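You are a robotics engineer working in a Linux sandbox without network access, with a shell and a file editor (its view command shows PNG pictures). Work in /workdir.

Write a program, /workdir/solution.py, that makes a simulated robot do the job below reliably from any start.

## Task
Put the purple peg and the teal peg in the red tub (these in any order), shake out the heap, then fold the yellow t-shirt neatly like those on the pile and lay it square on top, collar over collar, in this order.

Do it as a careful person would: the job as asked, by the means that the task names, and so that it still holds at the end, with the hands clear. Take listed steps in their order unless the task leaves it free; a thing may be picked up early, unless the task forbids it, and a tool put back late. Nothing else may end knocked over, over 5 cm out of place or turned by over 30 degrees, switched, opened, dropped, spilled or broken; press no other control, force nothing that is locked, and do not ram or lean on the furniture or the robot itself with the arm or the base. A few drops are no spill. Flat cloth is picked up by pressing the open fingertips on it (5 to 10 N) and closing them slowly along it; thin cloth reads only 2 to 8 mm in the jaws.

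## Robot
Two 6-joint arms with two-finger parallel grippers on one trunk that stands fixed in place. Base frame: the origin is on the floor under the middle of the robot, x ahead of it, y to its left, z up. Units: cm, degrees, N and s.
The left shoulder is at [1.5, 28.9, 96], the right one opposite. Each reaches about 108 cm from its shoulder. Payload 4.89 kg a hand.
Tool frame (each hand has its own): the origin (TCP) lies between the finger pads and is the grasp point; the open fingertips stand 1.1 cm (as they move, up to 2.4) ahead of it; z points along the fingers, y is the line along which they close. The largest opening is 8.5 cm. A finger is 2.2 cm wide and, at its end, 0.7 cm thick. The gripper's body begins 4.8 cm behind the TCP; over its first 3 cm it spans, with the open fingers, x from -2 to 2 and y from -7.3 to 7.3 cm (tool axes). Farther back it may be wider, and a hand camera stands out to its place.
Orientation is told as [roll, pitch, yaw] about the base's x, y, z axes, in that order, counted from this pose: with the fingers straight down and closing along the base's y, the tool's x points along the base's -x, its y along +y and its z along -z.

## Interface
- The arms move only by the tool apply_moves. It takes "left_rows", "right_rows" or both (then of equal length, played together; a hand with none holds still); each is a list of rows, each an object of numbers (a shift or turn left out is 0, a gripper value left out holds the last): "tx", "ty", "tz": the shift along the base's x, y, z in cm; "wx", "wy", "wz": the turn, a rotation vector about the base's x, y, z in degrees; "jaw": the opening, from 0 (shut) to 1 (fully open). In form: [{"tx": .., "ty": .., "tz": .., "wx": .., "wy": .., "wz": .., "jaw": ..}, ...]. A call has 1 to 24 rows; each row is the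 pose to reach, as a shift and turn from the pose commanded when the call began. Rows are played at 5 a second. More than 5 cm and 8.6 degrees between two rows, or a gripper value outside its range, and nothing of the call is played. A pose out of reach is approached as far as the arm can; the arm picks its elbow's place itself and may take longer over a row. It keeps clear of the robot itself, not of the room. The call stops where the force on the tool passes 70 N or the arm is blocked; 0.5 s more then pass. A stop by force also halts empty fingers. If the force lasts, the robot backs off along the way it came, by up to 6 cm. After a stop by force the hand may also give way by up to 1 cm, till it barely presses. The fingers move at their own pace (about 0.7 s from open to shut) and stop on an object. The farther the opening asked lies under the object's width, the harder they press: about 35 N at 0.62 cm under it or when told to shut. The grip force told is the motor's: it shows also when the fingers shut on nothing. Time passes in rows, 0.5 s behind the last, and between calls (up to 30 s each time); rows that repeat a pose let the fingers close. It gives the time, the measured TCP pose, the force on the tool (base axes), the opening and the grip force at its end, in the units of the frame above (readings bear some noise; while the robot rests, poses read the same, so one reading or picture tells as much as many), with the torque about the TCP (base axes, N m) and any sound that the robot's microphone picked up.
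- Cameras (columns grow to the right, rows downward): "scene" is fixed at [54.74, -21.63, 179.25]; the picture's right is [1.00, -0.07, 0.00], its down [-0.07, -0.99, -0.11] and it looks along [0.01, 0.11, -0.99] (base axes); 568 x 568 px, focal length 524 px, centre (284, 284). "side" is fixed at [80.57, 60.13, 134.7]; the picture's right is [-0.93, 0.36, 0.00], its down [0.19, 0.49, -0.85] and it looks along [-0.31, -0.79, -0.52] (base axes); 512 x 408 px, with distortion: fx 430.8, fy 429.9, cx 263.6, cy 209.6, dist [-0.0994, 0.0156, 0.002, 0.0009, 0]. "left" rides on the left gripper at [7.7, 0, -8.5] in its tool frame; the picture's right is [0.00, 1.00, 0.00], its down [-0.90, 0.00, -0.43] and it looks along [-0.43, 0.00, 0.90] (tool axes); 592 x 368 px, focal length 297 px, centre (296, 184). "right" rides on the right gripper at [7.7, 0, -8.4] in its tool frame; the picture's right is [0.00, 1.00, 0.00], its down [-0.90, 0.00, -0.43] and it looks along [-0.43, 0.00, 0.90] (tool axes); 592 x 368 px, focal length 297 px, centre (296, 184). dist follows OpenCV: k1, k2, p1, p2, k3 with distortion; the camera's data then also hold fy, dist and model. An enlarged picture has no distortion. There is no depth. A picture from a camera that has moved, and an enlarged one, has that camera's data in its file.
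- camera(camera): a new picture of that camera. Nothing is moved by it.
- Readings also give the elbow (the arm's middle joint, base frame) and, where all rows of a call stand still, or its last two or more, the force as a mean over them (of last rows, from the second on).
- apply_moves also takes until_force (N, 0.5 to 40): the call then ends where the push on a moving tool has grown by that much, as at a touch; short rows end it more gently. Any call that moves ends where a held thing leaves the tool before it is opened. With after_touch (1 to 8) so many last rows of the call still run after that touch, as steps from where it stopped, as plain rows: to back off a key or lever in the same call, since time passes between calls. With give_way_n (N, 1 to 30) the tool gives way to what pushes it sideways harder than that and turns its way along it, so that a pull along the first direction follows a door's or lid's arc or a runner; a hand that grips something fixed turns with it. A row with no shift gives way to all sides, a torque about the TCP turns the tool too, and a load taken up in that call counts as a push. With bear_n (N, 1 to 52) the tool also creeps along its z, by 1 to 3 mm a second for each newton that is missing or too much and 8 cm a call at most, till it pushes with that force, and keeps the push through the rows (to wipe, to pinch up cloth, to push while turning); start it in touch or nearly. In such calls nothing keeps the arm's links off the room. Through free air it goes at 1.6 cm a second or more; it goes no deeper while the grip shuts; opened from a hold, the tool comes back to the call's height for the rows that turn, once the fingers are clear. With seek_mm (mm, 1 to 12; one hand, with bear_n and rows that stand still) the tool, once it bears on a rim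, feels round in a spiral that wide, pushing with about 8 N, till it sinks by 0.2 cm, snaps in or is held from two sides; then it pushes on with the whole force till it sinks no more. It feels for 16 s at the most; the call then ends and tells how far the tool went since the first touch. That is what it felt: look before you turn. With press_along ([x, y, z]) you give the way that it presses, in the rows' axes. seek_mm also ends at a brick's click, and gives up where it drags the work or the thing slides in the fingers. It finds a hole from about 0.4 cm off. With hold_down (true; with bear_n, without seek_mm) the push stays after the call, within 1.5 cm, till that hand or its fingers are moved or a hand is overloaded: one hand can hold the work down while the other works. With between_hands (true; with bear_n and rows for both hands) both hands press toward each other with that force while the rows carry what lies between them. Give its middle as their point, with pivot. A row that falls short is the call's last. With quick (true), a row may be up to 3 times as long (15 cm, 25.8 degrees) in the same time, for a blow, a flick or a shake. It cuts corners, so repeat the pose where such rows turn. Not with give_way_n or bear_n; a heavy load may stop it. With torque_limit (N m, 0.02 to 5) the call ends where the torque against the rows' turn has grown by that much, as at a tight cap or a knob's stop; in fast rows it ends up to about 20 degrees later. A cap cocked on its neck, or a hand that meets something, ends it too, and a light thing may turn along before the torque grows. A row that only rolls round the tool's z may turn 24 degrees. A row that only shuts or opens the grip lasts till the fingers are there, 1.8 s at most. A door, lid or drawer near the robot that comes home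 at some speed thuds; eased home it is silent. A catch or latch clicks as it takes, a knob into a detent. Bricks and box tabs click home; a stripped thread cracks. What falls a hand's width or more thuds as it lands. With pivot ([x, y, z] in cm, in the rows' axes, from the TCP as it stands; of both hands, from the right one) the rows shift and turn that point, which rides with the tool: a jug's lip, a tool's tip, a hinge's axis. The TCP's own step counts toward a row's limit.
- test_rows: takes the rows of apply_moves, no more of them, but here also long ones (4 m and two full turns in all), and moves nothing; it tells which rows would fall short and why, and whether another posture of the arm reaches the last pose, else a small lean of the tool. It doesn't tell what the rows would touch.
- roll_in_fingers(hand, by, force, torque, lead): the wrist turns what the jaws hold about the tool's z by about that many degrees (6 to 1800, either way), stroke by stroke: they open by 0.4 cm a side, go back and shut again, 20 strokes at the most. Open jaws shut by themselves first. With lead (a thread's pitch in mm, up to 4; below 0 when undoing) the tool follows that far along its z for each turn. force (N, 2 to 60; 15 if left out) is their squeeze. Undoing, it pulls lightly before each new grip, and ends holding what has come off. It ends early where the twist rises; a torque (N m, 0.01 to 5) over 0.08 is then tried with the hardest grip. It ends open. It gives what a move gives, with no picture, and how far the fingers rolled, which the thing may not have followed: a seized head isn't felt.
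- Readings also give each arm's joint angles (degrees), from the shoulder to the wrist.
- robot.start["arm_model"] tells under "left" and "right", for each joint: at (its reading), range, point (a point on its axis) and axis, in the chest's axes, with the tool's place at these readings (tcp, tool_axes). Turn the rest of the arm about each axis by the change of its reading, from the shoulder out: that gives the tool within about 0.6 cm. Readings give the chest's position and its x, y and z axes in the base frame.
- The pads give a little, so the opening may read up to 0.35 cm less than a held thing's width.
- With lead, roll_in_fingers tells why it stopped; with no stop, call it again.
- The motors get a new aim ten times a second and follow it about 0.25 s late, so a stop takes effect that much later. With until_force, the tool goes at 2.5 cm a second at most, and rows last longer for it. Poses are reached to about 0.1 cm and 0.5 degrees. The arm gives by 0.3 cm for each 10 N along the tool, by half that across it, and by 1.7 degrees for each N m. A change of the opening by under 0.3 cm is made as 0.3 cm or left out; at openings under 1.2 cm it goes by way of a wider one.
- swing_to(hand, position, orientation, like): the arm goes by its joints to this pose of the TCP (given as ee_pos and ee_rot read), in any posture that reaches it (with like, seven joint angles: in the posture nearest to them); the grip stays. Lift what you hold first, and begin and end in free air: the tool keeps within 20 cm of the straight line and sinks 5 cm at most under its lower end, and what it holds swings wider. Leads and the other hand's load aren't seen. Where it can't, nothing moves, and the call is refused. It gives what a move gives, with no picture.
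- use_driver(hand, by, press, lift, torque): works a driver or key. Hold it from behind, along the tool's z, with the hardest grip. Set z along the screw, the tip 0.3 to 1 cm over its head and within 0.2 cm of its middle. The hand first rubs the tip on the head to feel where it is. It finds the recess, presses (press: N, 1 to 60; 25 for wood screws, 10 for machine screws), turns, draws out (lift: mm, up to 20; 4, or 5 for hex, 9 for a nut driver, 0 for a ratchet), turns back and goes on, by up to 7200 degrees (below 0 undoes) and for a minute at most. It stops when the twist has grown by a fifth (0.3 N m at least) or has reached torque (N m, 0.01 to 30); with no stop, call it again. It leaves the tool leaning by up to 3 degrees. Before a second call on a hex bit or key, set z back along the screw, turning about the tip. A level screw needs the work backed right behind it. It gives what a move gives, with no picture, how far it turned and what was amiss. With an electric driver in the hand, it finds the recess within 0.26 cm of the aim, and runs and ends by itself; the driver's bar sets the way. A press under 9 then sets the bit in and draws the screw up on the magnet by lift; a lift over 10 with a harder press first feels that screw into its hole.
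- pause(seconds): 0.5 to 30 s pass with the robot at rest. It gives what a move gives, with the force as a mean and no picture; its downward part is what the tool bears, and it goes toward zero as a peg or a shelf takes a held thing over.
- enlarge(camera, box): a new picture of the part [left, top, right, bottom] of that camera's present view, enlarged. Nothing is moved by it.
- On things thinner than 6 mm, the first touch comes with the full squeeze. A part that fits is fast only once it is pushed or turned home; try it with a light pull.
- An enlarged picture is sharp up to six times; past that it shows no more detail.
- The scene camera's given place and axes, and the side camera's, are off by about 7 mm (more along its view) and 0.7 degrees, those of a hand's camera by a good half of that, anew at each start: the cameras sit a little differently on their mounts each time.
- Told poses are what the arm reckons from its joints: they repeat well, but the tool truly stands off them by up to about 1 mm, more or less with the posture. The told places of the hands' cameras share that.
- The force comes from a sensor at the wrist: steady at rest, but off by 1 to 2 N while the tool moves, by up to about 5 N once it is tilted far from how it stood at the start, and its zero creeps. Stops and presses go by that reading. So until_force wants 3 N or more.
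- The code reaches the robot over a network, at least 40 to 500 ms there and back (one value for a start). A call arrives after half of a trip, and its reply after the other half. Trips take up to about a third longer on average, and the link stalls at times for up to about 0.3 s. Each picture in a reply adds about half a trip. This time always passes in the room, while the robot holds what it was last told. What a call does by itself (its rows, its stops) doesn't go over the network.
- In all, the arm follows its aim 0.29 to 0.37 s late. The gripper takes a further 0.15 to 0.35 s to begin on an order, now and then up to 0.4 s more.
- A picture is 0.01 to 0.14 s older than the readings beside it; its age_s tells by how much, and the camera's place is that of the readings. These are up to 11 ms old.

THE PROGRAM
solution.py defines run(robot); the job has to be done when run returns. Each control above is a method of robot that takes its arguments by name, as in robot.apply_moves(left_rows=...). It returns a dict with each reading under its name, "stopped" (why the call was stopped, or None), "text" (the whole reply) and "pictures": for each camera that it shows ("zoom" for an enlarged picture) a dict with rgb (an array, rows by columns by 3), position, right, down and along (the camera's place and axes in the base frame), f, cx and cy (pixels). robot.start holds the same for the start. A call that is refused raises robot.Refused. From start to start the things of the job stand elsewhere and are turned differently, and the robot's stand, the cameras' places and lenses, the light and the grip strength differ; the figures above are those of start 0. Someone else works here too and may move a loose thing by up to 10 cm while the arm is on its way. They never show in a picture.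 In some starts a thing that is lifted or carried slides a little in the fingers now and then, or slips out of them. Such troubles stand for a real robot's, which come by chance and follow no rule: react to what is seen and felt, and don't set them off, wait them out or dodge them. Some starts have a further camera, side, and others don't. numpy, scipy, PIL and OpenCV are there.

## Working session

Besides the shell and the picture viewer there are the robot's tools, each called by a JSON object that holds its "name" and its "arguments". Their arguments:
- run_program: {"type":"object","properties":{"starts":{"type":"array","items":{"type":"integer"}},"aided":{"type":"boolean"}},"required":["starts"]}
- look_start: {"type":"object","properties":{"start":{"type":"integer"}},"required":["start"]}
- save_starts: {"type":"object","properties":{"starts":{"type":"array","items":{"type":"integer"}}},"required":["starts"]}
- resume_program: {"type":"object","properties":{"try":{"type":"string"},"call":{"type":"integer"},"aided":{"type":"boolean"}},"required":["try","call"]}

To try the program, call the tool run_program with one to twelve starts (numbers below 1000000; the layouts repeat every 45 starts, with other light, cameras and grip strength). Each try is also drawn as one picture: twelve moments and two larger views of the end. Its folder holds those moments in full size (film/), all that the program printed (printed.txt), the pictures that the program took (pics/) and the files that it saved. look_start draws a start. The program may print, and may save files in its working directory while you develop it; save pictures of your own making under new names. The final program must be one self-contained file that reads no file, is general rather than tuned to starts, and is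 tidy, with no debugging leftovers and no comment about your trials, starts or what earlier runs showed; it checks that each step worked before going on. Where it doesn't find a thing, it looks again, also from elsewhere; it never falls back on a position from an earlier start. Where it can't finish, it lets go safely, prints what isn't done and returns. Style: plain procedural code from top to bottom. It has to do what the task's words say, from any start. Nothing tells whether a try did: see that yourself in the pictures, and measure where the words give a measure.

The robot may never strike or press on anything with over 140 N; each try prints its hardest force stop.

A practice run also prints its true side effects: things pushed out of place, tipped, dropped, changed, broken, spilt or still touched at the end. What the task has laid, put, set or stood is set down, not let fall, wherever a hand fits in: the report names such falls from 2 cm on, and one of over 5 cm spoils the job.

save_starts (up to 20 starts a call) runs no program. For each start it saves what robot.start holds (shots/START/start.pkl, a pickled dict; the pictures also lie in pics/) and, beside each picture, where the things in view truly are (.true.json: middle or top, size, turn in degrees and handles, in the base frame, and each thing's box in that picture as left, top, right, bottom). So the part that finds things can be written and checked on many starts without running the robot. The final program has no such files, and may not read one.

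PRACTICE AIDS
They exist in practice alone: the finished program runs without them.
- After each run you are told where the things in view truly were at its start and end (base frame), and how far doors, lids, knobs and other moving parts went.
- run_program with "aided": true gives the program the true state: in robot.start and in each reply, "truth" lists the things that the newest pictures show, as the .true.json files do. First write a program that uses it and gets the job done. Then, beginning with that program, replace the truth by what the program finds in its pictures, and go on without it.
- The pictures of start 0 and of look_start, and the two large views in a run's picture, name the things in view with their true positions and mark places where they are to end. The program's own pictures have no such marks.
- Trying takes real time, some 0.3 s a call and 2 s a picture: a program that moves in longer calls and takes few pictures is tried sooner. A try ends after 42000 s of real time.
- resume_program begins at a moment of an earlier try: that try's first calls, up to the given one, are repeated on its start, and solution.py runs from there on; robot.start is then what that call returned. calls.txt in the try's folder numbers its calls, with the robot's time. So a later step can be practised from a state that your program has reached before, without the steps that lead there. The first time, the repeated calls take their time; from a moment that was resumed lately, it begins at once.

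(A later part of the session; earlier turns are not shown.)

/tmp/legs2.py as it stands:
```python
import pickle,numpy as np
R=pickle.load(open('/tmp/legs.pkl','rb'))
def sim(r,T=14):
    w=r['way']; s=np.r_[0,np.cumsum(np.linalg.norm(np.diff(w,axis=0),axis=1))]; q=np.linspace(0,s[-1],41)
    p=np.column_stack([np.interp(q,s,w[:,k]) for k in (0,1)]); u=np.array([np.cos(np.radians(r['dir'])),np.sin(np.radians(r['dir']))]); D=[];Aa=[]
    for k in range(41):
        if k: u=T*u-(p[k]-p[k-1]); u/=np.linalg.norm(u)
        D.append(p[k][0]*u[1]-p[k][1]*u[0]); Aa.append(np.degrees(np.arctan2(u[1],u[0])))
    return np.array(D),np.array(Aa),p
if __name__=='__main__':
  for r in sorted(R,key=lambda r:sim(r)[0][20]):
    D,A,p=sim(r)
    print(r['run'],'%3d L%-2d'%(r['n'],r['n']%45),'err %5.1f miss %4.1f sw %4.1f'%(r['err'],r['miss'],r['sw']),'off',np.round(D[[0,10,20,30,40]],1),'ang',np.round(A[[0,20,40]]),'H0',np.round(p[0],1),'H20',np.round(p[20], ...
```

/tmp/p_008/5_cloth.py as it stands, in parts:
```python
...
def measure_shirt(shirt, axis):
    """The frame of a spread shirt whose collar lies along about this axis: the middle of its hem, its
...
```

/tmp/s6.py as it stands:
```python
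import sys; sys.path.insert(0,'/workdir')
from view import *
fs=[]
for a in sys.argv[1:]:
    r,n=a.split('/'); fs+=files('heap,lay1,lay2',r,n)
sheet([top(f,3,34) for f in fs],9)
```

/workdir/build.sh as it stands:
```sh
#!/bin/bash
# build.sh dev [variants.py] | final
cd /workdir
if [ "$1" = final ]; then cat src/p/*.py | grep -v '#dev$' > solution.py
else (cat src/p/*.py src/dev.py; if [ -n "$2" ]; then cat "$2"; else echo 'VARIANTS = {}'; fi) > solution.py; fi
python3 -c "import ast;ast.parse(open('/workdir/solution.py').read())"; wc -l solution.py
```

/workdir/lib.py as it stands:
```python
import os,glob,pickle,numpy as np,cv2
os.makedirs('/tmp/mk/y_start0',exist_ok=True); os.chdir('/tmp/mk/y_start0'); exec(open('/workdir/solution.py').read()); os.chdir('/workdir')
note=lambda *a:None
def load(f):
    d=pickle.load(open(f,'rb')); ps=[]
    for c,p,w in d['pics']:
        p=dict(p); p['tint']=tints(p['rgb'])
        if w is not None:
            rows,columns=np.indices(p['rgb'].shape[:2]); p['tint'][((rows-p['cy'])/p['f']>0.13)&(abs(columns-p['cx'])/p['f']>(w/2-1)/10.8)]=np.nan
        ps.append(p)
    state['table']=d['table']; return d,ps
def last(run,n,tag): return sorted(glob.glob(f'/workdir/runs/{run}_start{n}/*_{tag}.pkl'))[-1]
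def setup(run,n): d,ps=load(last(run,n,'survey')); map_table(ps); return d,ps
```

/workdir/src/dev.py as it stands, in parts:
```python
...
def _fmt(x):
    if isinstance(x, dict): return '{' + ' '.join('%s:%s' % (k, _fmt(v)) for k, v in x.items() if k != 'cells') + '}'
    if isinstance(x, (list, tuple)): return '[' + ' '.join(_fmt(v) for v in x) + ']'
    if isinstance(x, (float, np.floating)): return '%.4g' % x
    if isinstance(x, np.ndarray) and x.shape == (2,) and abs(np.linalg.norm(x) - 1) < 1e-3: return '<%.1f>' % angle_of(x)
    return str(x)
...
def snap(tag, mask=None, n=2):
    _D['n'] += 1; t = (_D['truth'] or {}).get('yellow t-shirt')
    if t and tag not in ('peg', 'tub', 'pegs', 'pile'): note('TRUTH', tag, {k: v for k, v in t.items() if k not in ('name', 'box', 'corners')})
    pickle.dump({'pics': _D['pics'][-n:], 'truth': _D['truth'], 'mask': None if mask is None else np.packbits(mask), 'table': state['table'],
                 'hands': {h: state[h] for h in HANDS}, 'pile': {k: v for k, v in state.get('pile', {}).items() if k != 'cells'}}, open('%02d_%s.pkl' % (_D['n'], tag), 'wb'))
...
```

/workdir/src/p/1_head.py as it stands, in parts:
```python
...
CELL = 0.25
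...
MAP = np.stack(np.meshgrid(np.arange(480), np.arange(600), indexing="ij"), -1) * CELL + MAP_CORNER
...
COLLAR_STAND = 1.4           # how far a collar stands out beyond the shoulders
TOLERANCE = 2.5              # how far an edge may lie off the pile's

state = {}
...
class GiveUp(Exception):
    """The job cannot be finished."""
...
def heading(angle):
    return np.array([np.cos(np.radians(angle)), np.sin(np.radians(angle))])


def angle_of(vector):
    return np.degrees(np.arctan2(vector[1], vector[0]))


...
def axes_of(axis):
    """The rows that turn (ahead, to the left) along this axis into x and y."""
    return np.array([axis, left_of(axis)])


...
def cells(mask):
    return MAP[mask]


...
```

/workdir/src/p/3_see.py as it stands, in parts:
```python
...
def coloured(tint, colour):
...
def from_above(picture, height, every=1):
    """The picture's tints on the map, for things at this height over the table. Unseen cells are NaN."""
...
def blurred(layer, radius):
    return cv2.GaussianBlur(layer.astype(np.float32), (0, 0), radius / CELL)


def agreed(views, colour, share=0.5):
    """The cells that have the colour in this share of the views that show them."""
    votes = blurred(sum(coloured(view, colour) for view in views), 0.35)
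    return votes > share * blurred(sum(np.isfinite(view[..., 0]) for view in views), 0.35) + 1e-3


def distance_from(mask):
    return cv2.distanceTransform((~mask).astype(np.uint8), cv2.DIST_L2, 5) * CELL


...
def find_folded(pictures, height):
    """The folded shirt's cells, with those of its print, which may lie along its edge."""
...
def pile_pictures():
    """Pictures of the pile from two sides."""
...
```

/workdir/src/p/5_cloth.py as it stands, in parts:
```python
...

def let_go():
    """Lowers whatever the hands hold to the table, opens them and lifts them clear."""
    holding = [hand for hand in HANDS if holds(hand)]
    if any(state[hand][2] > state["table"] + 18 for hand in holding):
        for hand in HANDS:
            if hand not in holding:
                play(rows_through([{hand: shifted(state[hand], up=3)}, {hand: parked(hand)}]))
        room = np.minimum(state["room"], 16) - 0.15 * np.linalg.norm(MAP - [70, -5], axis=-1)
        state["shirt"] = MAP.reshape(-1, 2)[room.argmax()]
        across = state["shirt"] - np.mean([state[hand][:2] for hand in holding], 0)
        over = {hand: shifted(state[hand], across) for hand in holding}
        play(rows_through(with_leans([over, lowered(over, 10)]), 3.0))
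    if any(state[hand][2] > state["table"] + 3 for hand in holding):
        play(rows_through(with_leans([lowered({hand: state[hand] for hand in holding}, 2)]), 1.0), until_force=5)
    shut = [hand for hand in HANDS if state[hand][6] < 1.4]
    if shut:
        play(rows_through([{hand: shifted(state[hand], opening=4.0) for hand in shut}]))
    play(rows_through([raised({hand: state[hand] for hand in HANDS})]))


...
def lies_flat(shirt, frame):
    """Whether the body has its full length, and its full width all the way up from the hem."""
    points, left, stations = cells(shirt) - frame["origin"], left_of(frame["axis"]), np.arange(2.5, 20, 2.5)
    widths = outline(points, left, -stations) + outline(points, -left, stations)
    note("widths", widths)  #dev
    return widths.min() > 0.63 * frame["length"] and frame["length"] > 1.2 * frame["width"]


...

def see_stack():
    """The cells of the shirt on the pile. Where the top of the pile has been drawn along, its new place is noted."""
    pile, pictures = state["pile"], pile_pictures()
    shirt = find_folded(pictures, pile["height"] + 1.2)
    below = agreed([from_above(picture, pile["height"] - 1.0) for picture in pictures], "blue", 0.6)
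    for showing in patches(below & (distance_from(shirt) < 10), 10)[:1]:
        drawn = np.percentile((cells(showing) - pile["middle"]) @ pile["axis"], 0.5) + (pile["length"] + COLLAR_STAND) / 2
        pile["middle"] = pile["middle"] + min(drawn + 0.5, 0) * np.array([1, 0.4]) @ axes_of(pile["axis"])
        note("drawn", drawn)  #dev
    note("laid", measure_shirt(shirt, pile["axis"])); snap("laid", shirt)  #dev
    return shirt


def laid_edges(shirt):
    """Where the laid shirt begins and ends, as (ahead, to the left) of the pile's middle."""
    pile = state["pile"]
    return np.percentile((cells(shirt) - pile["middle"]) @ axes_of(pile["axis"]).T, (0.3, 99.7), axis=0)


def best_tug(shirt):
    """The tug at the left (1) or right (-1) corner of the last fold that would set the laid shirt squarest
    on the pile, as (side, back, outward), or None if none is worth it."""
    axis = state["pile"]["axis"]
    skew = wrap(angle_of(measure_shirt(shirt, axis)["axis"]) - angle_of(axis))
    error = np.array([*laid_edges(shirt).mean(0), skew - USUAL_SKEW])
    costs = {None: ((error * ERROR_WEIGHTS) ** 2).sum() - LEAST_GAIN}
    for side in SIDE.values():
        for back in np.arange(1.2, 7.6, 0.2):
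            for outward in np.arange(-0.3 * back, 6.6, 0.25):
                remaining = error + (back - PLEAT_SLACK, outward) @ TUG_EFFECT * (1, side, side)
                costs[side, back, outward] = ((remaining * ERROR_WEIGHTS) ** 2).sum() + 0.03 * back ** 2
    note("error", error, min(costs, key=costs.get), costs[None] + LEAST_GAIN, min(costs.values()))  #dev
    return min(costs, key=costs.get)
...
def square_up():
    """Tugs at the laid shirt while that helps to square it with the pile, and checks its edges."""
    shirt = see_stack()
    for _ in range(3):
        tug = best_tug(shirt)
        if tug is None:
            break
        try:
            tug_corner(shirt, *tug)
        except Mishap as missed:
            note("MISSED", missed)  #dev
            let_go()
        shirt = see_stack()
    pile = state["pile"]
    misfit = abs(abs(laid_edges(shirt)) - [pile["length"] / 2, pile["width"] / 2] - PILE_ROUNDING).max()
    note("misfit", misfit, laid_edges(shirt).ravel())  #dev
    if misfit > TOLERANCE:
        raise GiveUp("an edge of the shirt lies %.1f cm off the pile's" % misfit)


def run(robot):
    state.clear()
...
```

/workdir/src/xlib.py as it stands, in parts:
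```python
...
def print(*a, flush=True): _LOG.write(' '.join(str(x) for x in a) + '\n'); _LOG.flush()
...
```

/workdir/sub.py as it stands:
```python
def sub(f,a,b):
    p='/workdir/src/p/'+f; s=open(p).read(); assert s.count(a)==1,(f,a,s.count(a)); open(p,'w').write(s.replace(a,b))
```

```bash
cd /workdir; cat > /tmp/e3.py <<'E'
from sub import sub
s=open('/workdir/src/p/5_cloth.py').read()
old=s[s.index('def see_stack():'):s.index('def laid_edges(')]
sub('5_cloth.py',old,'''def see_stack():
    """The cells of the shirt on the pile, and the pictures that they were taken from."""
    pictures = pile_pictures()
    shirt = find_folded(pictures, state["pile"]["height"] + 1.2)
    note("laid", measure_shirt(shirt, state["pile"]["axis"])); snap("laid", shirt)  #dev
    return shirt, pictures


def follow_pile(shirt, pictures):
    """Notes how far the top of the pile was drawn back and twisted as the shirt came up. Returns the twist."""
    pile = state["pile"]
    views = [from_above(picture, pile["height"] - 1.0) for picture in pictures]
    bare = np.any([blurred(coloured(view, "wood"), 0.3) > 0.6 for view in views], 0)
    belongs = agreed(views, "blue", 0.6) * 1.0 - bare
    telling = (belongs != 0) & (distance_from(shirt) > 0.3) & (np.linalg.norm(MAP - pile["middle"], axis=-1) < 20)
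    points = (cells(telling)[::3] - pile["middle"]) @ axes_of(pile["axis"]).T + [COLLAR_STAND / 2, 0]
    belongs, costs = belongs[telling][::3], {}
    for twist in range(-32, 1, 2):
        for ahead in np.arange(-5, 0.1, 0.5):
            for aside in np.arange(-3, 0.6, 0.5):
                outside = abs((points - [ahead, aside]) @ axes_of(heading(twist)).T) - [pile["length"] / 2, pile["width"] / 2]
                misplaced = np.clip(belongs * outside.max(1) - 0.3, 0, 1).sum()
                costs[ahead, aside, twist] = misplaced + 0.8 * (np.hypot(ahead, aside) - twist / 8)
    ahead, aside, twist = min(costs, key=costs.get)
    note("drawn", ahead, aside, twist)  #dev
    if ahead < -1 or twist < -5:
        pile["middle"] = pile["middle"] + PILE_FOLLOW * np.array([ahead, aside]) @ axes_of(pile["axis"])
        pile["axis"] = heading(angle_of(pile["axis"]) + PILE_FOLLOW * twist)
    return twist


''')
sub('5_cloth.py','''    shirt = see_stack()
    for _ in range(3):''','''    shirt, pictures = see_stack()
    twist = follow_pile(shirt, pictures)
    for _ in range(3):''')
sub('5_cloth.py','''            let_go()
        shirt = see_stack()
''','''            let_go()
        shirt = see_stack()[0]
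''')
sub('5_cloth.py','''lies %.1f cm off the pile's" % misfit)
''','''lies %.1f cm off the pile's" % misfit)
    if twist < -MOST_TWIST:
        raise GiveUp("the top of the pile has been twisted by %d degrees" % -twist)
''')
sub('1_head.py','''TOLERANCE = 2.5 ''','''PILE_FOLLOW = 0.75           # where the pile's top shirt has slid, the share of that by which the aim follows it
MOST_TWIST = 25              # of that shirt
TOLERANCE = 2.5 ''')
E
PYTHONPATH=/workdir python3 /tmp/e3.py; ./build.sh dev; cat > /tmp/bf3.py <<'E'
import sys; sys.path.insert(0,'/tmp')
from legs2 import *
import time
exec(open('/workdir/lib.py').read())
for r in R:
    if abs(r['shove'])<3 and r['n'] not in (497,526,545): continue
    setup(r['run'],r['n']); f=sorted(glob.glob(f"/workdir/runs/{r['run']}_start{r['n']}/*_laid.pkl"))[0]
    d,ps=load(f); state['pile']=dict(r['pile']); shirt=find_folded(ps,r['pile']['height']+1.2)
    N=[]; note=lambda *a:N.append(a); t=time.time(); follow_pile(shirt,ps); t=time.time()-t; best_tug(shirt)
    print(r['run'],r['n'],round(r['shove']),_fmt(N),round(t,2))
E
python3 /tmp/bf3.py; python3 /tmp/s6.py 022/547 022/552; for s in 547 552; do echo == $s; grep -vE "^  (\.|TIGHT)|^TRUTH" runs/022_start$s/log.txt | sed -n '/^pile felt/,$p' | cut -c1-200; done
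```

```text
1593 solution.py
018 371 -6 [[drawn 0 0 0] [error [-0.4  0.7  5.9] None 1.97 0.9703]] 0.41
020 30 -10 [[drawn -0.5 -0.5 -4] [error [-0.5  0.6  9.3] None 3.986 2.986]] 0.51
020 32 -9 [[drawn -1 -0.5 -10] [error [ 1.8 -1.  -2.7] [1 3.4 -0.02] 4.689 0.3921]] 0.38
020 34 -8 [[drawn -1 -0.5 -8] [error [ 0.7 -0.2  1.2] None 0.6322 -0.3678]] 0.39
020 453 -10 [[drawn -1 -0.5 -8] [error [1.1 0.6 3.7] [-1 2.4 -0.47] 2.234 0.224]] 0.38
021 497 0 [[drawn 0 0 -4] [error [0.6 0.1 1.3] None 0.4822 -0.5178]] 0.42
021 514 -6 [[drawn -1 -0.5 -10] [error [ 0.7 -0.4  3.1] None 1.012 0.01178]] 0.4
021 526 0 [[drawn 0 0 -4] [error [ 0.5 -0.7 -2.8] None 1.032 0.03176]] 0.38
021 528 -5 [[drawn 0 0 0] [error [-0.6  0.2  7.9] None 2.956 1.956]] 0.42
021 529 -13 [[drawn -3 0.5 -12] [error [ 3.9 -3.   0.7] [1 6.6 2.27] 23.86 2.018]] 0.49
022 545 0 [[drawn 0 0 0] [error [-0.5  0.3  3.2] None 0.7617 -0.2383]] 0.37
022 551 -19 [[drawn -1.5 -1 -16] [error [ 2.9 -0.1 17. ] [1 2.2 5.59] 20.22 3.73]] 0.38
022 553 -3 [[drawn 0 -0.5 0] [error [ 0.9 -1.   3.5] [1 1.8 1.71] 2.447 0.221]] 0.35
022 565 -11 [[drawn -1 -0.5 -10] [error [2.1 0.3 6.1] [-1 3.8 -1.14] 5.999 0.7383]] 0.41
022 573 -33 [[drawn -4 -1.5 -32] [error [ 3.5  0.  15.7] [-1 6.6 -1.98] 22.2 3.84]] 0.43
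== 547
pile felt {origin:[ 87.6 -49.8] axis:<45.0> width:17.7 length:21.57 middle:[ 95.7 -41.7] area:374 height:3.79}
site 0.1022 [ 72. -22.] 90
ends {left:[64.4 -2.9] right:[84.1 -6.3]}
MISHAP forced
site 0.347 [ 70. -23.] 90
ends {left:[58.2 -1.7] right:[ 90.5 -24.4]}
area 704.9 635.8
print 0 0 0 0
site 0.5103 [56. -9.] 0
hem [[59.  1.] [76.9 -6.9]] True {left:[60.3  0.4] right:[75.5 -6.3]}
swing {left:[ 92.   2. 119. -90.  35. -10.   0.] right:[ 92. -20. 119. -90.  25.   0.   0.]} {left:[ 58.7   1.5  75.3 -90.   25.    0.    0. ] right:[ 58.7 -19.5  75.3 -90.   20.    0.    0. ]} [0 0]
frame {origin:[ 55.9 -11.2] axis:<-12.0> width:27.84 length:39.87 middle:[ 75.4 -15.4] area:1092}
widths [19.7 23.1 21.8 24.8 29.2 33.5 35.2]
stray hem -69 0.7544
site 0.3595 [ 70. -23.] 90
sleeves {left:[83.4  5.9] right:[ 74.8 -28.4]}
area 915.2 0
print 0 0 0 0
site 0.4013 [56. -9.] 0
hem [[63.1  1.5] [ 94.2 -11.1]] True {left:[64.5  0.9] right:[ 92.8 -10.5]}
swing {left:[ 92.    7.3 119.  -90.   30.  -10.    0. ] right:[ 92.  -25.3 119.  -90.   25.    0.    0. ]} {left:[ 58.7   6.8  75.3 -90.   15.   10.    0. ] right:[ 58.7 -24.8  75.3 -90.   20.    0.  
frame {origin:[58.3 -8.7] axis:<5.3> width:40.67 length:37.82 middle:[77.1 -6.9] area:1335}
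widths [37.9 38.7 39.9 40.7 41.5 42.5 43.3]
stray hem -93 0.8413
site 0.2154 [ 70. -23.] 90
sleeves {left:[77.3 13.1] right:[ 81.1 -26.6]}
area 830.4 635.8
print 5.375 0 0.3125 16.19
site 0.4212 [56. -9.] 0
hem [[56.7 -0.8] [88.3 -8.5]] True {left:[58.2 -1.1] right:[86.9 -8.2]}
swing {left:[ 92.   7. 119. -90.  30. -10.   0.] right:[ 92. -25. 119. -90.  25.   0.   0.]} {left:[ 58.7   6.5  75.3 -90.   15.   10.    0. ] right:[ 58.7 -24.5  75.3 -90.   20.    0.    0. ]} [0 0]
frame {origin:[58.6 -9.3] axis:<-2.5> width:39.43 length:38.39 middle:[ 77.8 -10.1] area:1258}
widths [37.  38.3 39.3 39.6 40.1 40.6 40.3]
stray hem 90 0.9113
area 1258 635.8
print 4.375 0 0 27.06
site 0.4106 [56. -8.] 0
hem [[58.1  8.3] [86.6  9.4]] True {left:[59.6  8.4] right:[85.1  9.3]}
swing {left:[ 92.    7.1 119.  -69.6  30.  -10.    0. ] right:[ 92.  -23.1 119.  -89.6  25.    0.    0. ]} {left:[ 58.7   6.6  75.3 -69.6  25.   10.    0. ] right:[ 58.7 -22.6  75.3 -89.6  20.    0.  
TROUBLE dev clock Traceback (most recent call last):
  File "solution.py", line 1470, in run
    shirt, frame = shake_out()
                   ~~~~~~~~~^^
  File "solution.py", line 1104, in shake_out
    axis = persist(shake_by_hem, hem, 0 if attempt % 3 == 2 else 1.7 * folded_area)
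  File "solution.py", line 907, in persist
    return step(*arguments)
  File "solution.py", line 1069, in shake_by_hem
    release(dict.fromkeys(HANDS, -1.5 * axis))
    ~~~~~~~^^^^^^^^^^^^^^^^^^^^^^^^^^^^^^^^^^^
  File "solution.py", line 876, in release
    move(*with_leans(wishes), pace=2.5)
    ~~~~^^^^^^^^^^^^^^^^^^^^^^^^^^^^^^^
  File "solution.py", line 379, in move
    trouble = play(rows_through(goals, pace))
  File "solution.py", line 365, in play
    brief(reply, len(poses) - 1, options)  #dev
    ~~~~~^^^^^^^^^^^^^^^^^^^^^^^^^^^^^^^^
  File "solution.py", line 1551, in brief
    if r['clock'] > MAX_CLOCK: MAX_CLOCK = 1e9; raise GiveUp('dev clock')
                                                ^^^^^^^^^^^^^^^^^^^^^^^^^
<run_path>.GiveUp: dev clock

== 552
pile felt {origin:[100.6 -51.7] axis:<75.1> width:17.55 length:21.22 middle:[103.6 -40.7] area:363.1 height:3.683}
site 0.6809 [ 75. -21.] 90
ends {left:[72.9 -3.6] right:[90.9 -7.4]}
MISHAP forced drop
site 0.6647 [ 75. -21.] 90
ends {left:[64.   1.9] right:[80.  -7.8]}
area 244.1 617.2
MISHAP the shirt is still wrapped up
site 1.154 [ 75. -22.] 90
ends {left:[ 65.2 -20.9] right:[ 85.1 -21. ]}
area 242.1 0
print 0 0 0 0
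site 0.7995 [61. -8.] 0
hem [[ 66.6 -15.8] [ 86.3 -19.7]] True {left:[ 68. -16.] right:[ 84.8 -19.4]}
swing {left:[ 97.   4. 119. -90.  45.  -5.   0.] right:[ 97. -20. 119. -90.  35.   0.   0.]} {left:[ 63.7   3.5  75.3 -90.   30.    0.    0. ] right:[ 63.7 -19.5  75.3 -90.   25.    0.    0. ]} [0 0]
frame {origin:[62.6 -7.9] axis:<23.5> width:22.53 length:22.24 middle:[72.8 -3.4] area:439}
widths [19.8 22.9 22.4 21.2 19.5 16.7 12.8]
stray hem -33 0.7714
site 0.7229 [ 75. -21.] 90
ends {left:[78.4  5.6] right:[ 61.7 -19.3]}
area 800.8 617.2
print 9.125 0 10.44 35.19
site 0.7443 [61. -8.] 0
hem [[63.4  6.5] [84.3  1.3]] True {left:[64.9  6.1] right:[82.8  1.7]}
MISHAP the cloth slipped out of the fingers
site 0.7242 [ 75. -21.] 90
ends {left:[67.9  1.2] right:[ 69.9 -15.2]}
area 921.9 617.2
print 12.06 0 7 42.31
site 0.6665 [61. -8.] 0
hem [[62.2  4.5] [94.2  2.4]] True {left:[63.7  4.4] right:[92.7  2.4]}
swing {left:[ 97.   8. 119. -90.  40. -10.   0.] right:[ 97. -24. 119. -90.  30.  10.   0.]} {left:[ 63.7   7.5  75.3 -90.   30.    5.    0. ] right:[ 63.7 -23.5  75.3 -90.   25.    5.    0. ]} [0 0]
frame {origin:[63.2 -7.8] axis:<-4.9> width:37.25 length:42.3 middle:[84.3 -9.7] area:1273}
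widths [35.4 35.8 35.4 36.6 37.7 38.2 39.2]
stray hem -99 0.8287
site 0.7669 [ 75. -22.] 90
sleeves {left:[88.1  8.3] right:[ 85.1 -26.6]}
area 793.4 0
print 0 0 0 0
site 0.6781 [61. -8.] 0
hem [[60.2 -3.5] [93.3 -5.2]] True {left:[61.7 -3.6] right:[91.8 -5.2]}
swing {left:[ 97.    8.1 119.  -90.   40.  -10.    0. ] right:[ 97.  -24.1 119.  -90.   30.   10.    0. ]} {left:[ 63.7   7.6  75.3 -90.   35.    5.    0. ] right:[ 63.7 -23.6  75.3 -90.   25.    5.  
frame {origin:[63.8 -7.6] axis:<-2.5> width:37.4 length:39.71 middle:[83.7 -8.4] area:1169}
widths [36.8 36.5 35.5 36.3 37.6 38.6 39.3]
stray hem -42 0.837
site 0.7093 [ 75. -22.] 90
sleeves {left:[86.6  5.9] right:[ 85.2 -25.1]}
TROUBLE dev clock Traceback (most recent call last):
  File "solution.py", line 1470, in run
    shirt, frame = shake_out()
                   ~~~~~~~~~^^
  File "solution.py", line 1102, in shake_out
    hem = persist(shake_by_ends, frame, 0 if attempt else 32)
  File "solution.py", line 907, in persist
    return step(*arguments)
  File "solution.py", line 1024, in shake_by_ends
    pinch_sleeves(cells(shirt), frame, axis)
    ~~~~~~~~~~~~~^^^^^^^^^^^^^^^^^^^^^^^^^^^
  File "solution.py", line 1011, in pinch_sleeves
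    pinch_edge(grips, left_of(frame["axis"]), hand_turn(grips, axis))
    ~~~~~~~~~~^^^^^^^^^^^^^^^^^^^^^^^^^^^^^^^^^^^^^^^^^^^^^^^^^^^^^^^
  File "solution.py", line 865, in pinch_edge
    pinch({hand: grips[hand] + (opening / 2 - EDGE_CLEARANCE) * inward[hand] for hand in grips}, across, opening, turn,
    ~~~~~^^^^^^^^^^^^^^^^^^^^^^^^^^^^^^^^^^^^^^^^^^^^^^^^^^^^^^^^^^^^^^^^^^^^^^^^^^^^^^^^^^^^^^^^^^^^^^^^^^^^^^^^^^^^^^
          {hand: EDGE_FOLLOW * opening / 2 * inward[hand] for hand in grips}, height, 4, lean)
          ^^^^^^^^^^^^^^^^^^^^^^^^^^^^^^^^^^^^^^^^^^^^^^^^^^^^^^^^^^^^^^^^^^^^^^^^^^^^^^^^^^^^
  File "solution.py", line 854, in pinch
    if play(rows_through([down], 0.9), until_force=28):
       ~~~~^^^^^^^^^^^^^^^^^^^^^^^^^^^^^^^^^^^^^^^^^^^
  File "solution.py", line 365, in play
    brief(reply, len(poses) - 1, options)  #dev
    ~~~~~^^^^^^^^^^^^^^^^^^^^^^^^^^^^^^^^
  File "solution.py", line 1551, in brief
    if r['clock'] > MAX_CLOCK: MAX_CLOCK = 1e9; raise GiveUp('dev clock')
                                                ^^^^^^^^^^^^^^^^^^^^^^^^^
<run_path>.GiveUp: dev clock
```

View /workdir/pics/m.png

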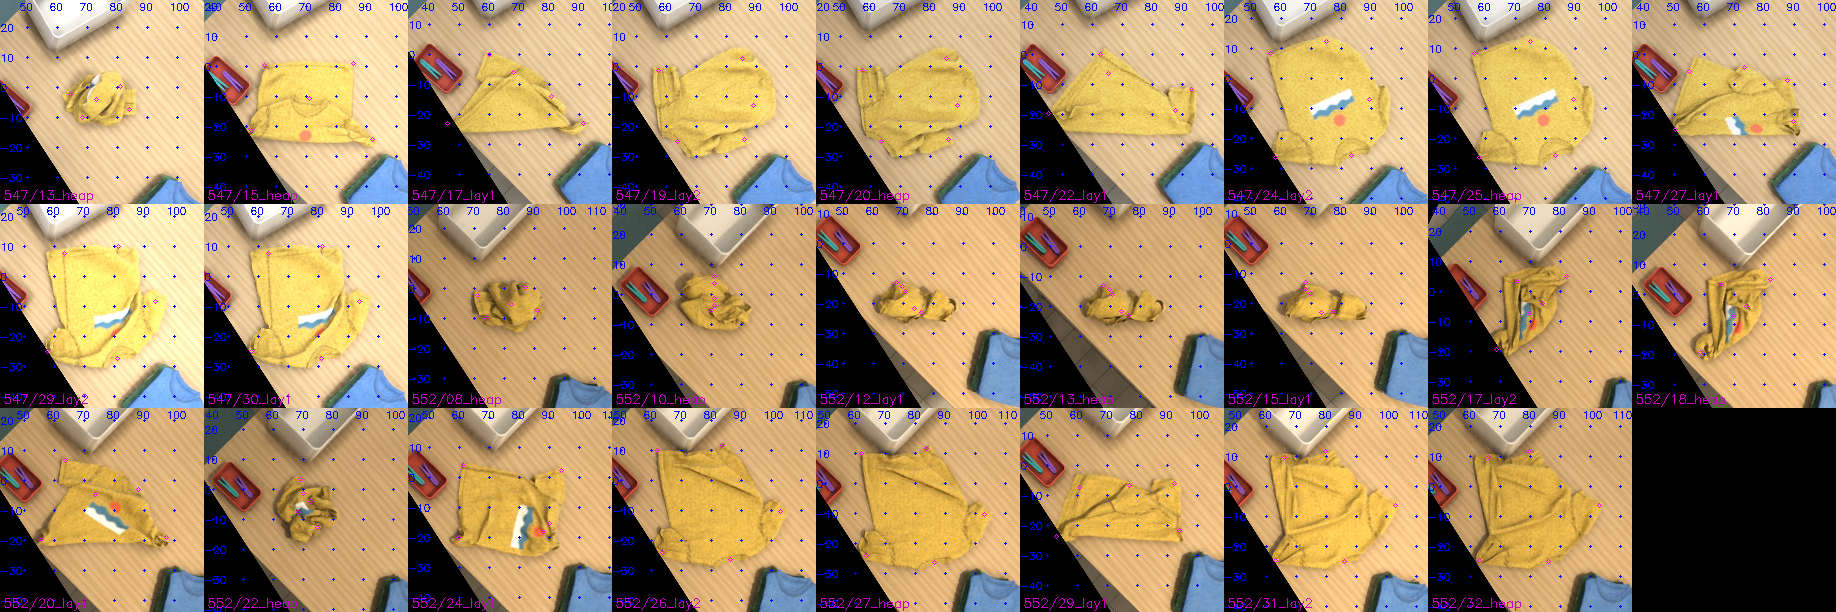

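```bash
cd /workdir; cat /tmp/s6.py; for r in 015 016 017 018 019 020 021 022; do echo -n "$r: "; for d in $(ls -d runs/${r}_start* | sort -t t -k3 -n); do echo -n "$(basename $d | sed 's/.*start//'):$(grep -cE '^(ends|sleeves)' $d/log.txt)/$(grep -c '^hem' $d/log.txt)$(grep -q '^variant {[A-Z]' $d/log.txt && echo v) "; done; echo; done
```

```text
import sys; sys.path.insert(0,'/workdir')
from view import *
fs=[]
for a in sys.argv[1:]:
    r,n=a.split('/'); fs+=files('heap,lay1,lay2',r,n)
sheet([top(f,3,34) for f in fs],9)
015: 20:1/1v 21:1/1v 22:1/1v 23:1/1v 24:1/1v 25:1/1v 229:3/3v 230:1/1v 233:1/1v 236:1/1v 238:1/1v 239:3/3v 
016: 270:1/1 273:1/1 274:1/1v 278:1/1v 280:1/1 281:1/1 283:1/1v 284:1/1 290:1/1v 292:1/1v 294:1/1v 295:1/1 
017: 26:1/1v 27:1/1v 28:1/1v 29:1/1v 315:1/1v 318:1/1v 319:1/1v 323:1/1v 326:1/1v 329:1/1v 335:1/1v 337:1/1v 
018: 363:1/1v 364:3/1 368:1/1 369:1/1v 371:1/1 373:1/1v 376:2/1 377:1/1v 380:1/1 385:1/1 386:1/1v 389:1/1v 
019: 406:1/1 407:1/1 408:1/1 409:1/1 412:10/7v 416:1/1 417:8/7v 420:1/1 424:1/1 426:1/1 431:1/1 434:1/1 
020: 30:1/1 31:1/1 32:1/1 33:1/1 34:4/4 453:1/1 461:1/1 463:1/1 471:1/1 475:1/1 476:1/1 479:1/1 
021: 497:2/1 498:1/1 506:1/1 514:1/1 516:1/1 520:1/1 524:1/1 525:1/1 526:1/1 527:6/4 528:1/1 529:1/1 
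022: 543:1/1 545:1/1 547:4/4v 551:1/1 552:7/4v 553:1/1 565:1/1 569:1/1 570:1/1 572:1/1 573:1/1 574:1/1 
```

```bash
cd /workdir; cat view.py; python3 - <<'E'
import glob,pickle
f=sorted(glob.glob('/workdir/runs/022_start545/*_lay2.pkl'))[0]; print(pickle.load(open(f,'rb'))['truth']['yellow t-shirt'])
E
python3 /tmp/s6.py 019/412 019/417; cp pics/m.png pics/m1.png; python3 /tmp/s6.py 021/527 020/34 018/364 015/229 015/239; cp pics/m.png pics/m2.png
```

```text
"""view.py cols px/cm half tag[,tag] run start[,start] [cam index]: top views of the snapshots"""
import pickle,sys,glob,cv2,numpy as np
from ortho import ortho,sheet
def top(f,s,half,k=-1,c=None,z=None):
    d=pickle.load(open(f,'rb')); t=(d['truth'] or {}).get('yellow t-shirt'); tag=f.split('_')[-1][:-4]
    m=None if d['mask'] is None else np.unpackbits(d['mask']).reshape(480,600)
    if tag in('laid','pile'): c=d['pile']['middle']; z=79.5 if tag=='laid' else 78
    if c is None: c=np.argwhere(m).mean(0)/4+[20,-85] if m is not None else t['centre'][:2]
    c=np.round(c); x0,y1=c[0]-half,c[1]+half
    im=ortho(d['pics'][k][1],x0,c[0]+half,c[1]-half,y1,s,z or 74.6).copy(); px=lambda q:(int((q[0]-x0)*s),int((y1-q[1])*s))
    for x in range(int(np.ceil(x0/10)*10),int(c[0]+half),10):
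        cv2.putText(im,str(x),(int((x-x0)*s)-8,10),0,.33,(0,0,255))
        for y in range(int(np.floor(y1/10)*10),int(c[1]-half),-10):
            cv2.circle(im,px((x,y)),1,(0,0,255),-1); cv2.putText(im,str(y),(0,int((y1-y)*s)+4),0,.33,(0,0,255))
    if t:
        for q in list(t['own_corners'])+[t['neck']]: cv2.circle(im,px(q),2,(255,0,255),1)
    cv2.putText(im,f.split('start')[-1][:-4],(3,im.shape[0]-5),0,.42,(200,0,200))
    return im
def files(tags,run,starts): return [f for n in starts.split(',') for f in sorted(glob.glob(f'/workdir/runs/{run}_start{n}/*.pkl')) if f.split('_')[-1][:-4] in tags.split(',')]
if __name__=='__main__':
    cols,s,half,tags,run,starts=sys.argv[1:7]; k=int(sys.argv[7]) if len(sys.argv)>7 else -1
    if half=='raw':
        ims=[]
        for f in files(tags,run,starts):
            ps=pickle.load(open(f,'rb'))['pics']
            for c,p,_ in (ps if len(sys.argv)<8 else [ps[k]]):
                im=cv2.resize(p['rgb'],None,fx=float(s),fy=float(s),interpolation=cv2.INTER_AREA); cv2.putText(im,f.split('start')[-1][:-4]+' '+c,(3,12),0,.42,(255,0,255)); ims.append(im)
        sheet(ims,int(cols))
    else: sheet([top(f,float(s),float(half),k) for f in files(tags,run,starts)],int(cols))
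{'name': 'yellow t-shirt', 'centre': [85.4, -9.5, 74.4], 'corners': [[64.8, -24.8, 75.4], [95.5, -32.5, 75.3], [96.3, 14.2, 75.0], [63.9, 5.7, 75.2]], 'top_z': 76.7, 'own_corners': [[66.2, -22.7, 75.6], [63.3, 5.0, 75.8], [96.7, 13.3, 75.0], [95.0, -31.0, 75.2]], 'lies_open': 0.94, 'neck': [105.3, -9.4, 74.5]}
```

View /workdir/pics/m1.png

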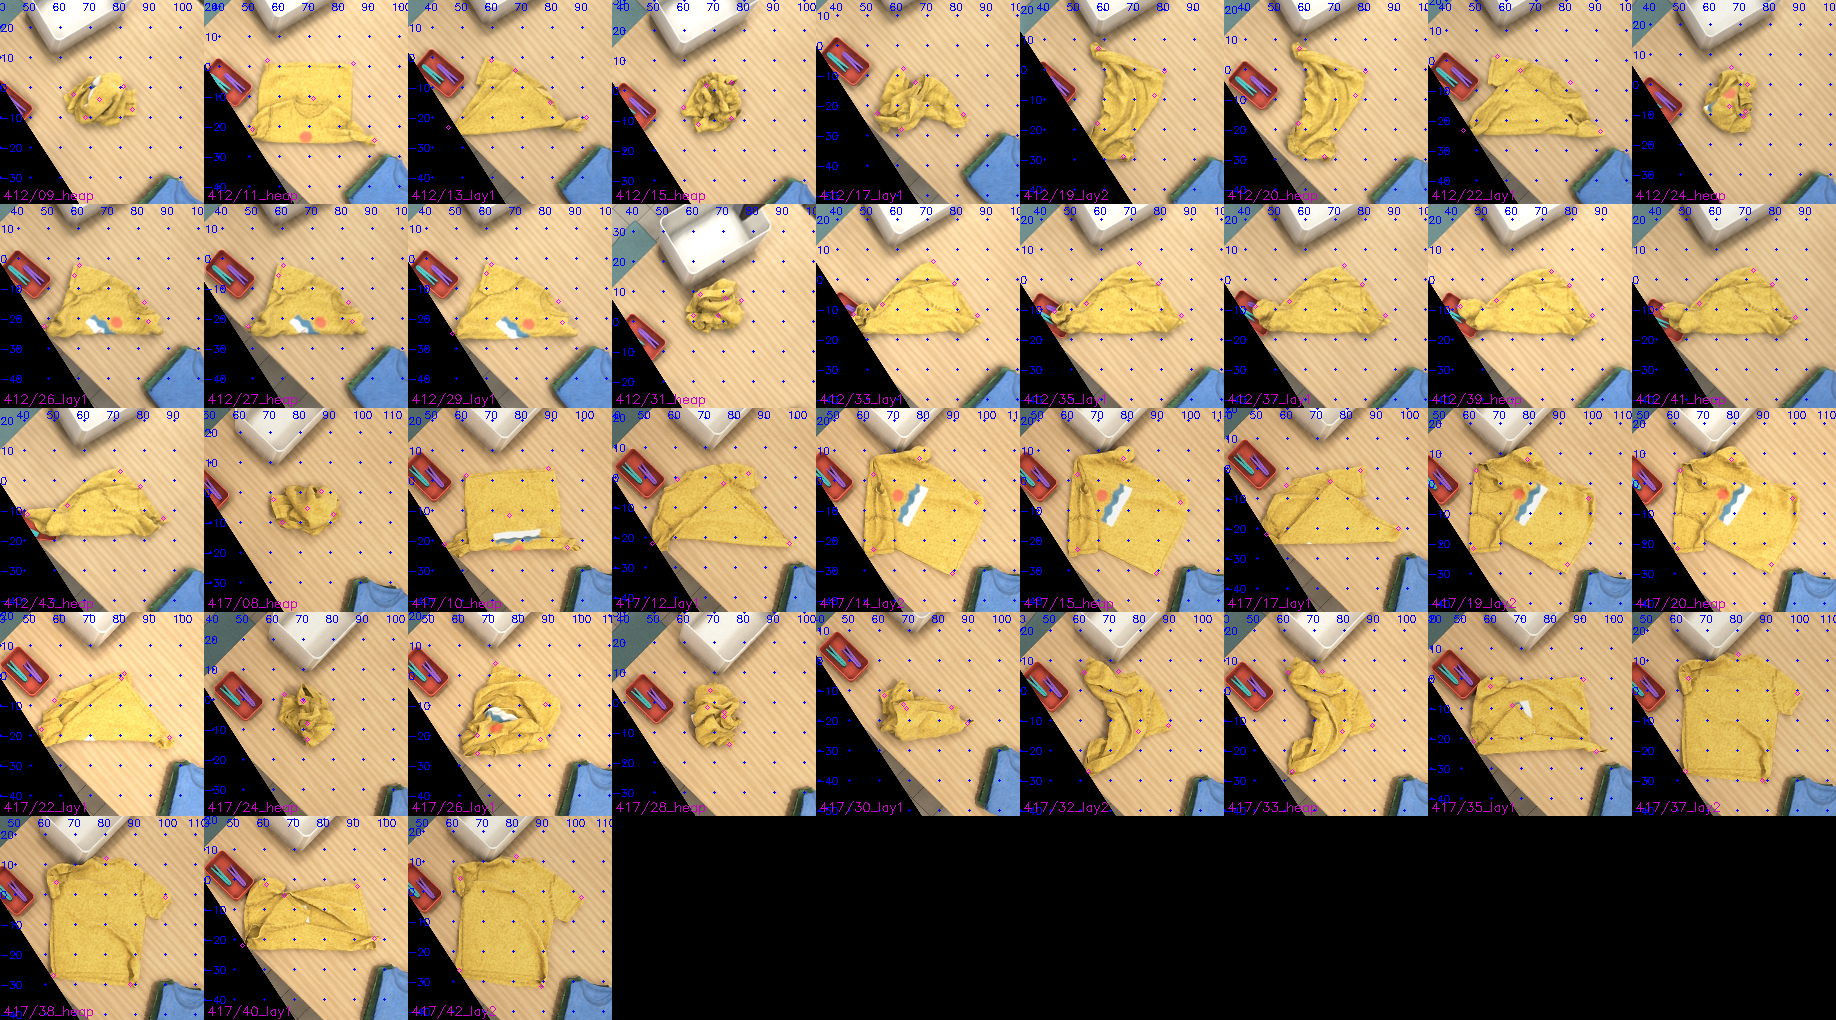

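View /workdir/pics/m2.png

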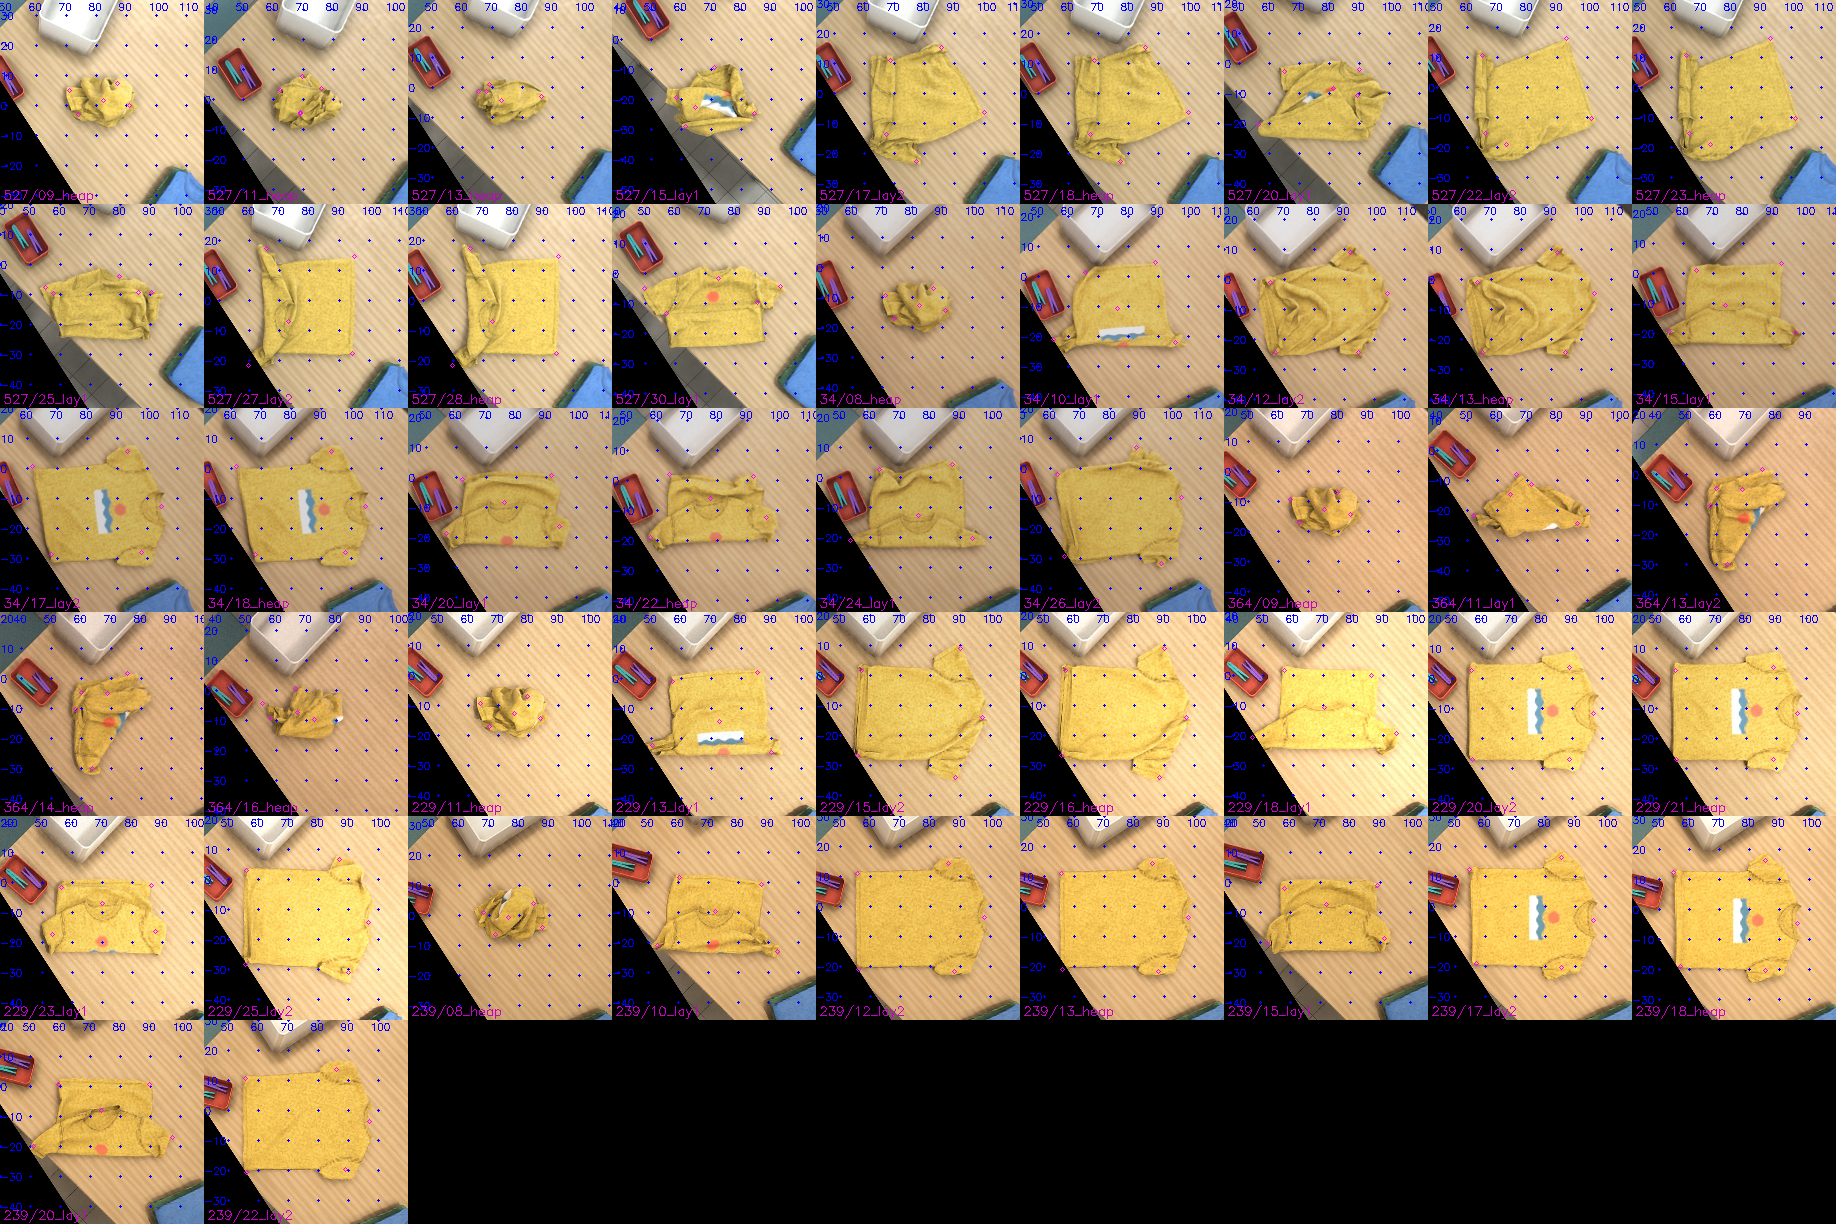

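```bash
cd /workdir; cat > /tmp/sh.py <<'E'
exec(open('/workdir/lib.py').read())
import re
W=[]
for f in sorted(glob.glob('/workdir/runs/*/*_lay2.pkl')):
    d=pickle.load(open(f,'rb')); m=np.unpackbits(d['mask']).reshape(480,600)>0; state['pile']=d['pile']
    t=(d['truth'] or {}).get('yellow t-shirt')
    fr=measure_shirt(m,heading(0)); flat=lies_flat(m,fr)
    W.append((fr['width']/d['pile']['width'],flat))
    if flat: continue
    width, depth, likeness = 1.8 * state["pile"]["width"], 10.5, {}
    for angle in np.arange(-120, 121, 3):
        ahead, aside = axes_of(heading(angle)) @ cells(m).T
        end = aside[ahead > ahead.max() - depth]
        inside = (abs(end - end.mean()) < width / 2).sum()
        likeness[angle] = inside / (width * depth / CELL ** 2 + len(end) - inside)
    b=max(likeness,key=likeness.get); s=max((a for a in likeness if abs(a)>=60),key=likeness.get)
    c=np.array(t['own_corners'])[:,:2] if t else None
    print(f[14:-9].replace('_start','/'),'w/p %.2f len %.1f area/p %.2f'%(fr['width']/d['pile']['width'],fr['length'],fr['area']/d['pile']['area']),'best',b,'%.3f'%likeness[b],'side',s,'%.3f'%likeness[s],'true hem dir',t and round(angle_of(c[:2].mean(0)-np.array(t['neck'][:2]))))
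print(np.percentile([w for w,f in W if f],[0,5,50,95,100]).round(2).tolist())
E
python3 /tmp/sh.py
```

```text
013/145/16 w/p 1.59 len 41.1 area/p 3.49 best -9 0.819 side -93 0.719 true hem dir -173
018/364/13 w/p 1.18 len 28.6 area/p 1.53 best 99 0.769 side 99 0.769 true hem dir 40
019/412/19 w/p 2.04 len 19.6 area/p 1.77 best -24 0.815 side 66 0.724 true hem dir 62
019/417/14 w/p 1.95 len 39.1 area/p 3.32 best -27 0.872 side -102 0.745 true hem dir -35
019/417/19 w/p 1.75 len 40.7 area/p 3.33 best -27 0.818 side 111 0.721 true hem dir -31
019/417/32 w/p 1.72 len 23.3 area/p 1.66 best -57 0.843 side -60 0.837 true hem dir -94
019/417/37 w/p 2.26 len 40.0 area/p 3.69 best -96 0.937 side -96 0.937 true hem dir -97
019/417/42 w/p 2.31 len 40.8 area/p 3.79 best -99 0.939 side -99 0.939 true hem dir -98
020/34/12 w/p 1.61 len 42.4 area/p 3.40 best -27 0.801 side -93 0.785 true hem dir -168
021/527/17 w/p 2.03 len 36.5 area/p 2.87 best 33 0.882 side 102 0.765 true hem dir 36
021/527/22 w/p 1.85 len 38.2 area/p 3.28 best 18 0.953 side -66 0.781 true hem dir 30
021/527/27 w/p 1.85 len 30.5 area/p 2.84 best 0 0.954 side -81 0.737 true hem dir 14
022/547/19 w/p 1.57 len 39.9 area/p 2.92 best -69 0.754 side -69 0.754 true hem dir 40
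022/547/24 w/p 2.30 len 37.8 area/p 3.57 best -93 0.841 side -93 0.841 true hem dir 116
022/547/29 w/p 2.23 len 38.4 area/p 3.36 best 90 0.911 side 90 0.911 true hem dir 103
022/552/17 w/p 1.28 len 22.2 area/p 1.21 best -33 0.771 side -60 0.625 true hem dir 71
022/552/26 w/p 2.12 len 42.3 area/p 3.51 best -99 0.829 side -99 0.829 true hem dir 110
022/552/31 w/p 2.13 len 39.7 area/p 3.22 best -42 0.837 side -93 0.804 true hem dir 110
[1.67, 1.71, 1.8, 1.87, 1.94]
```

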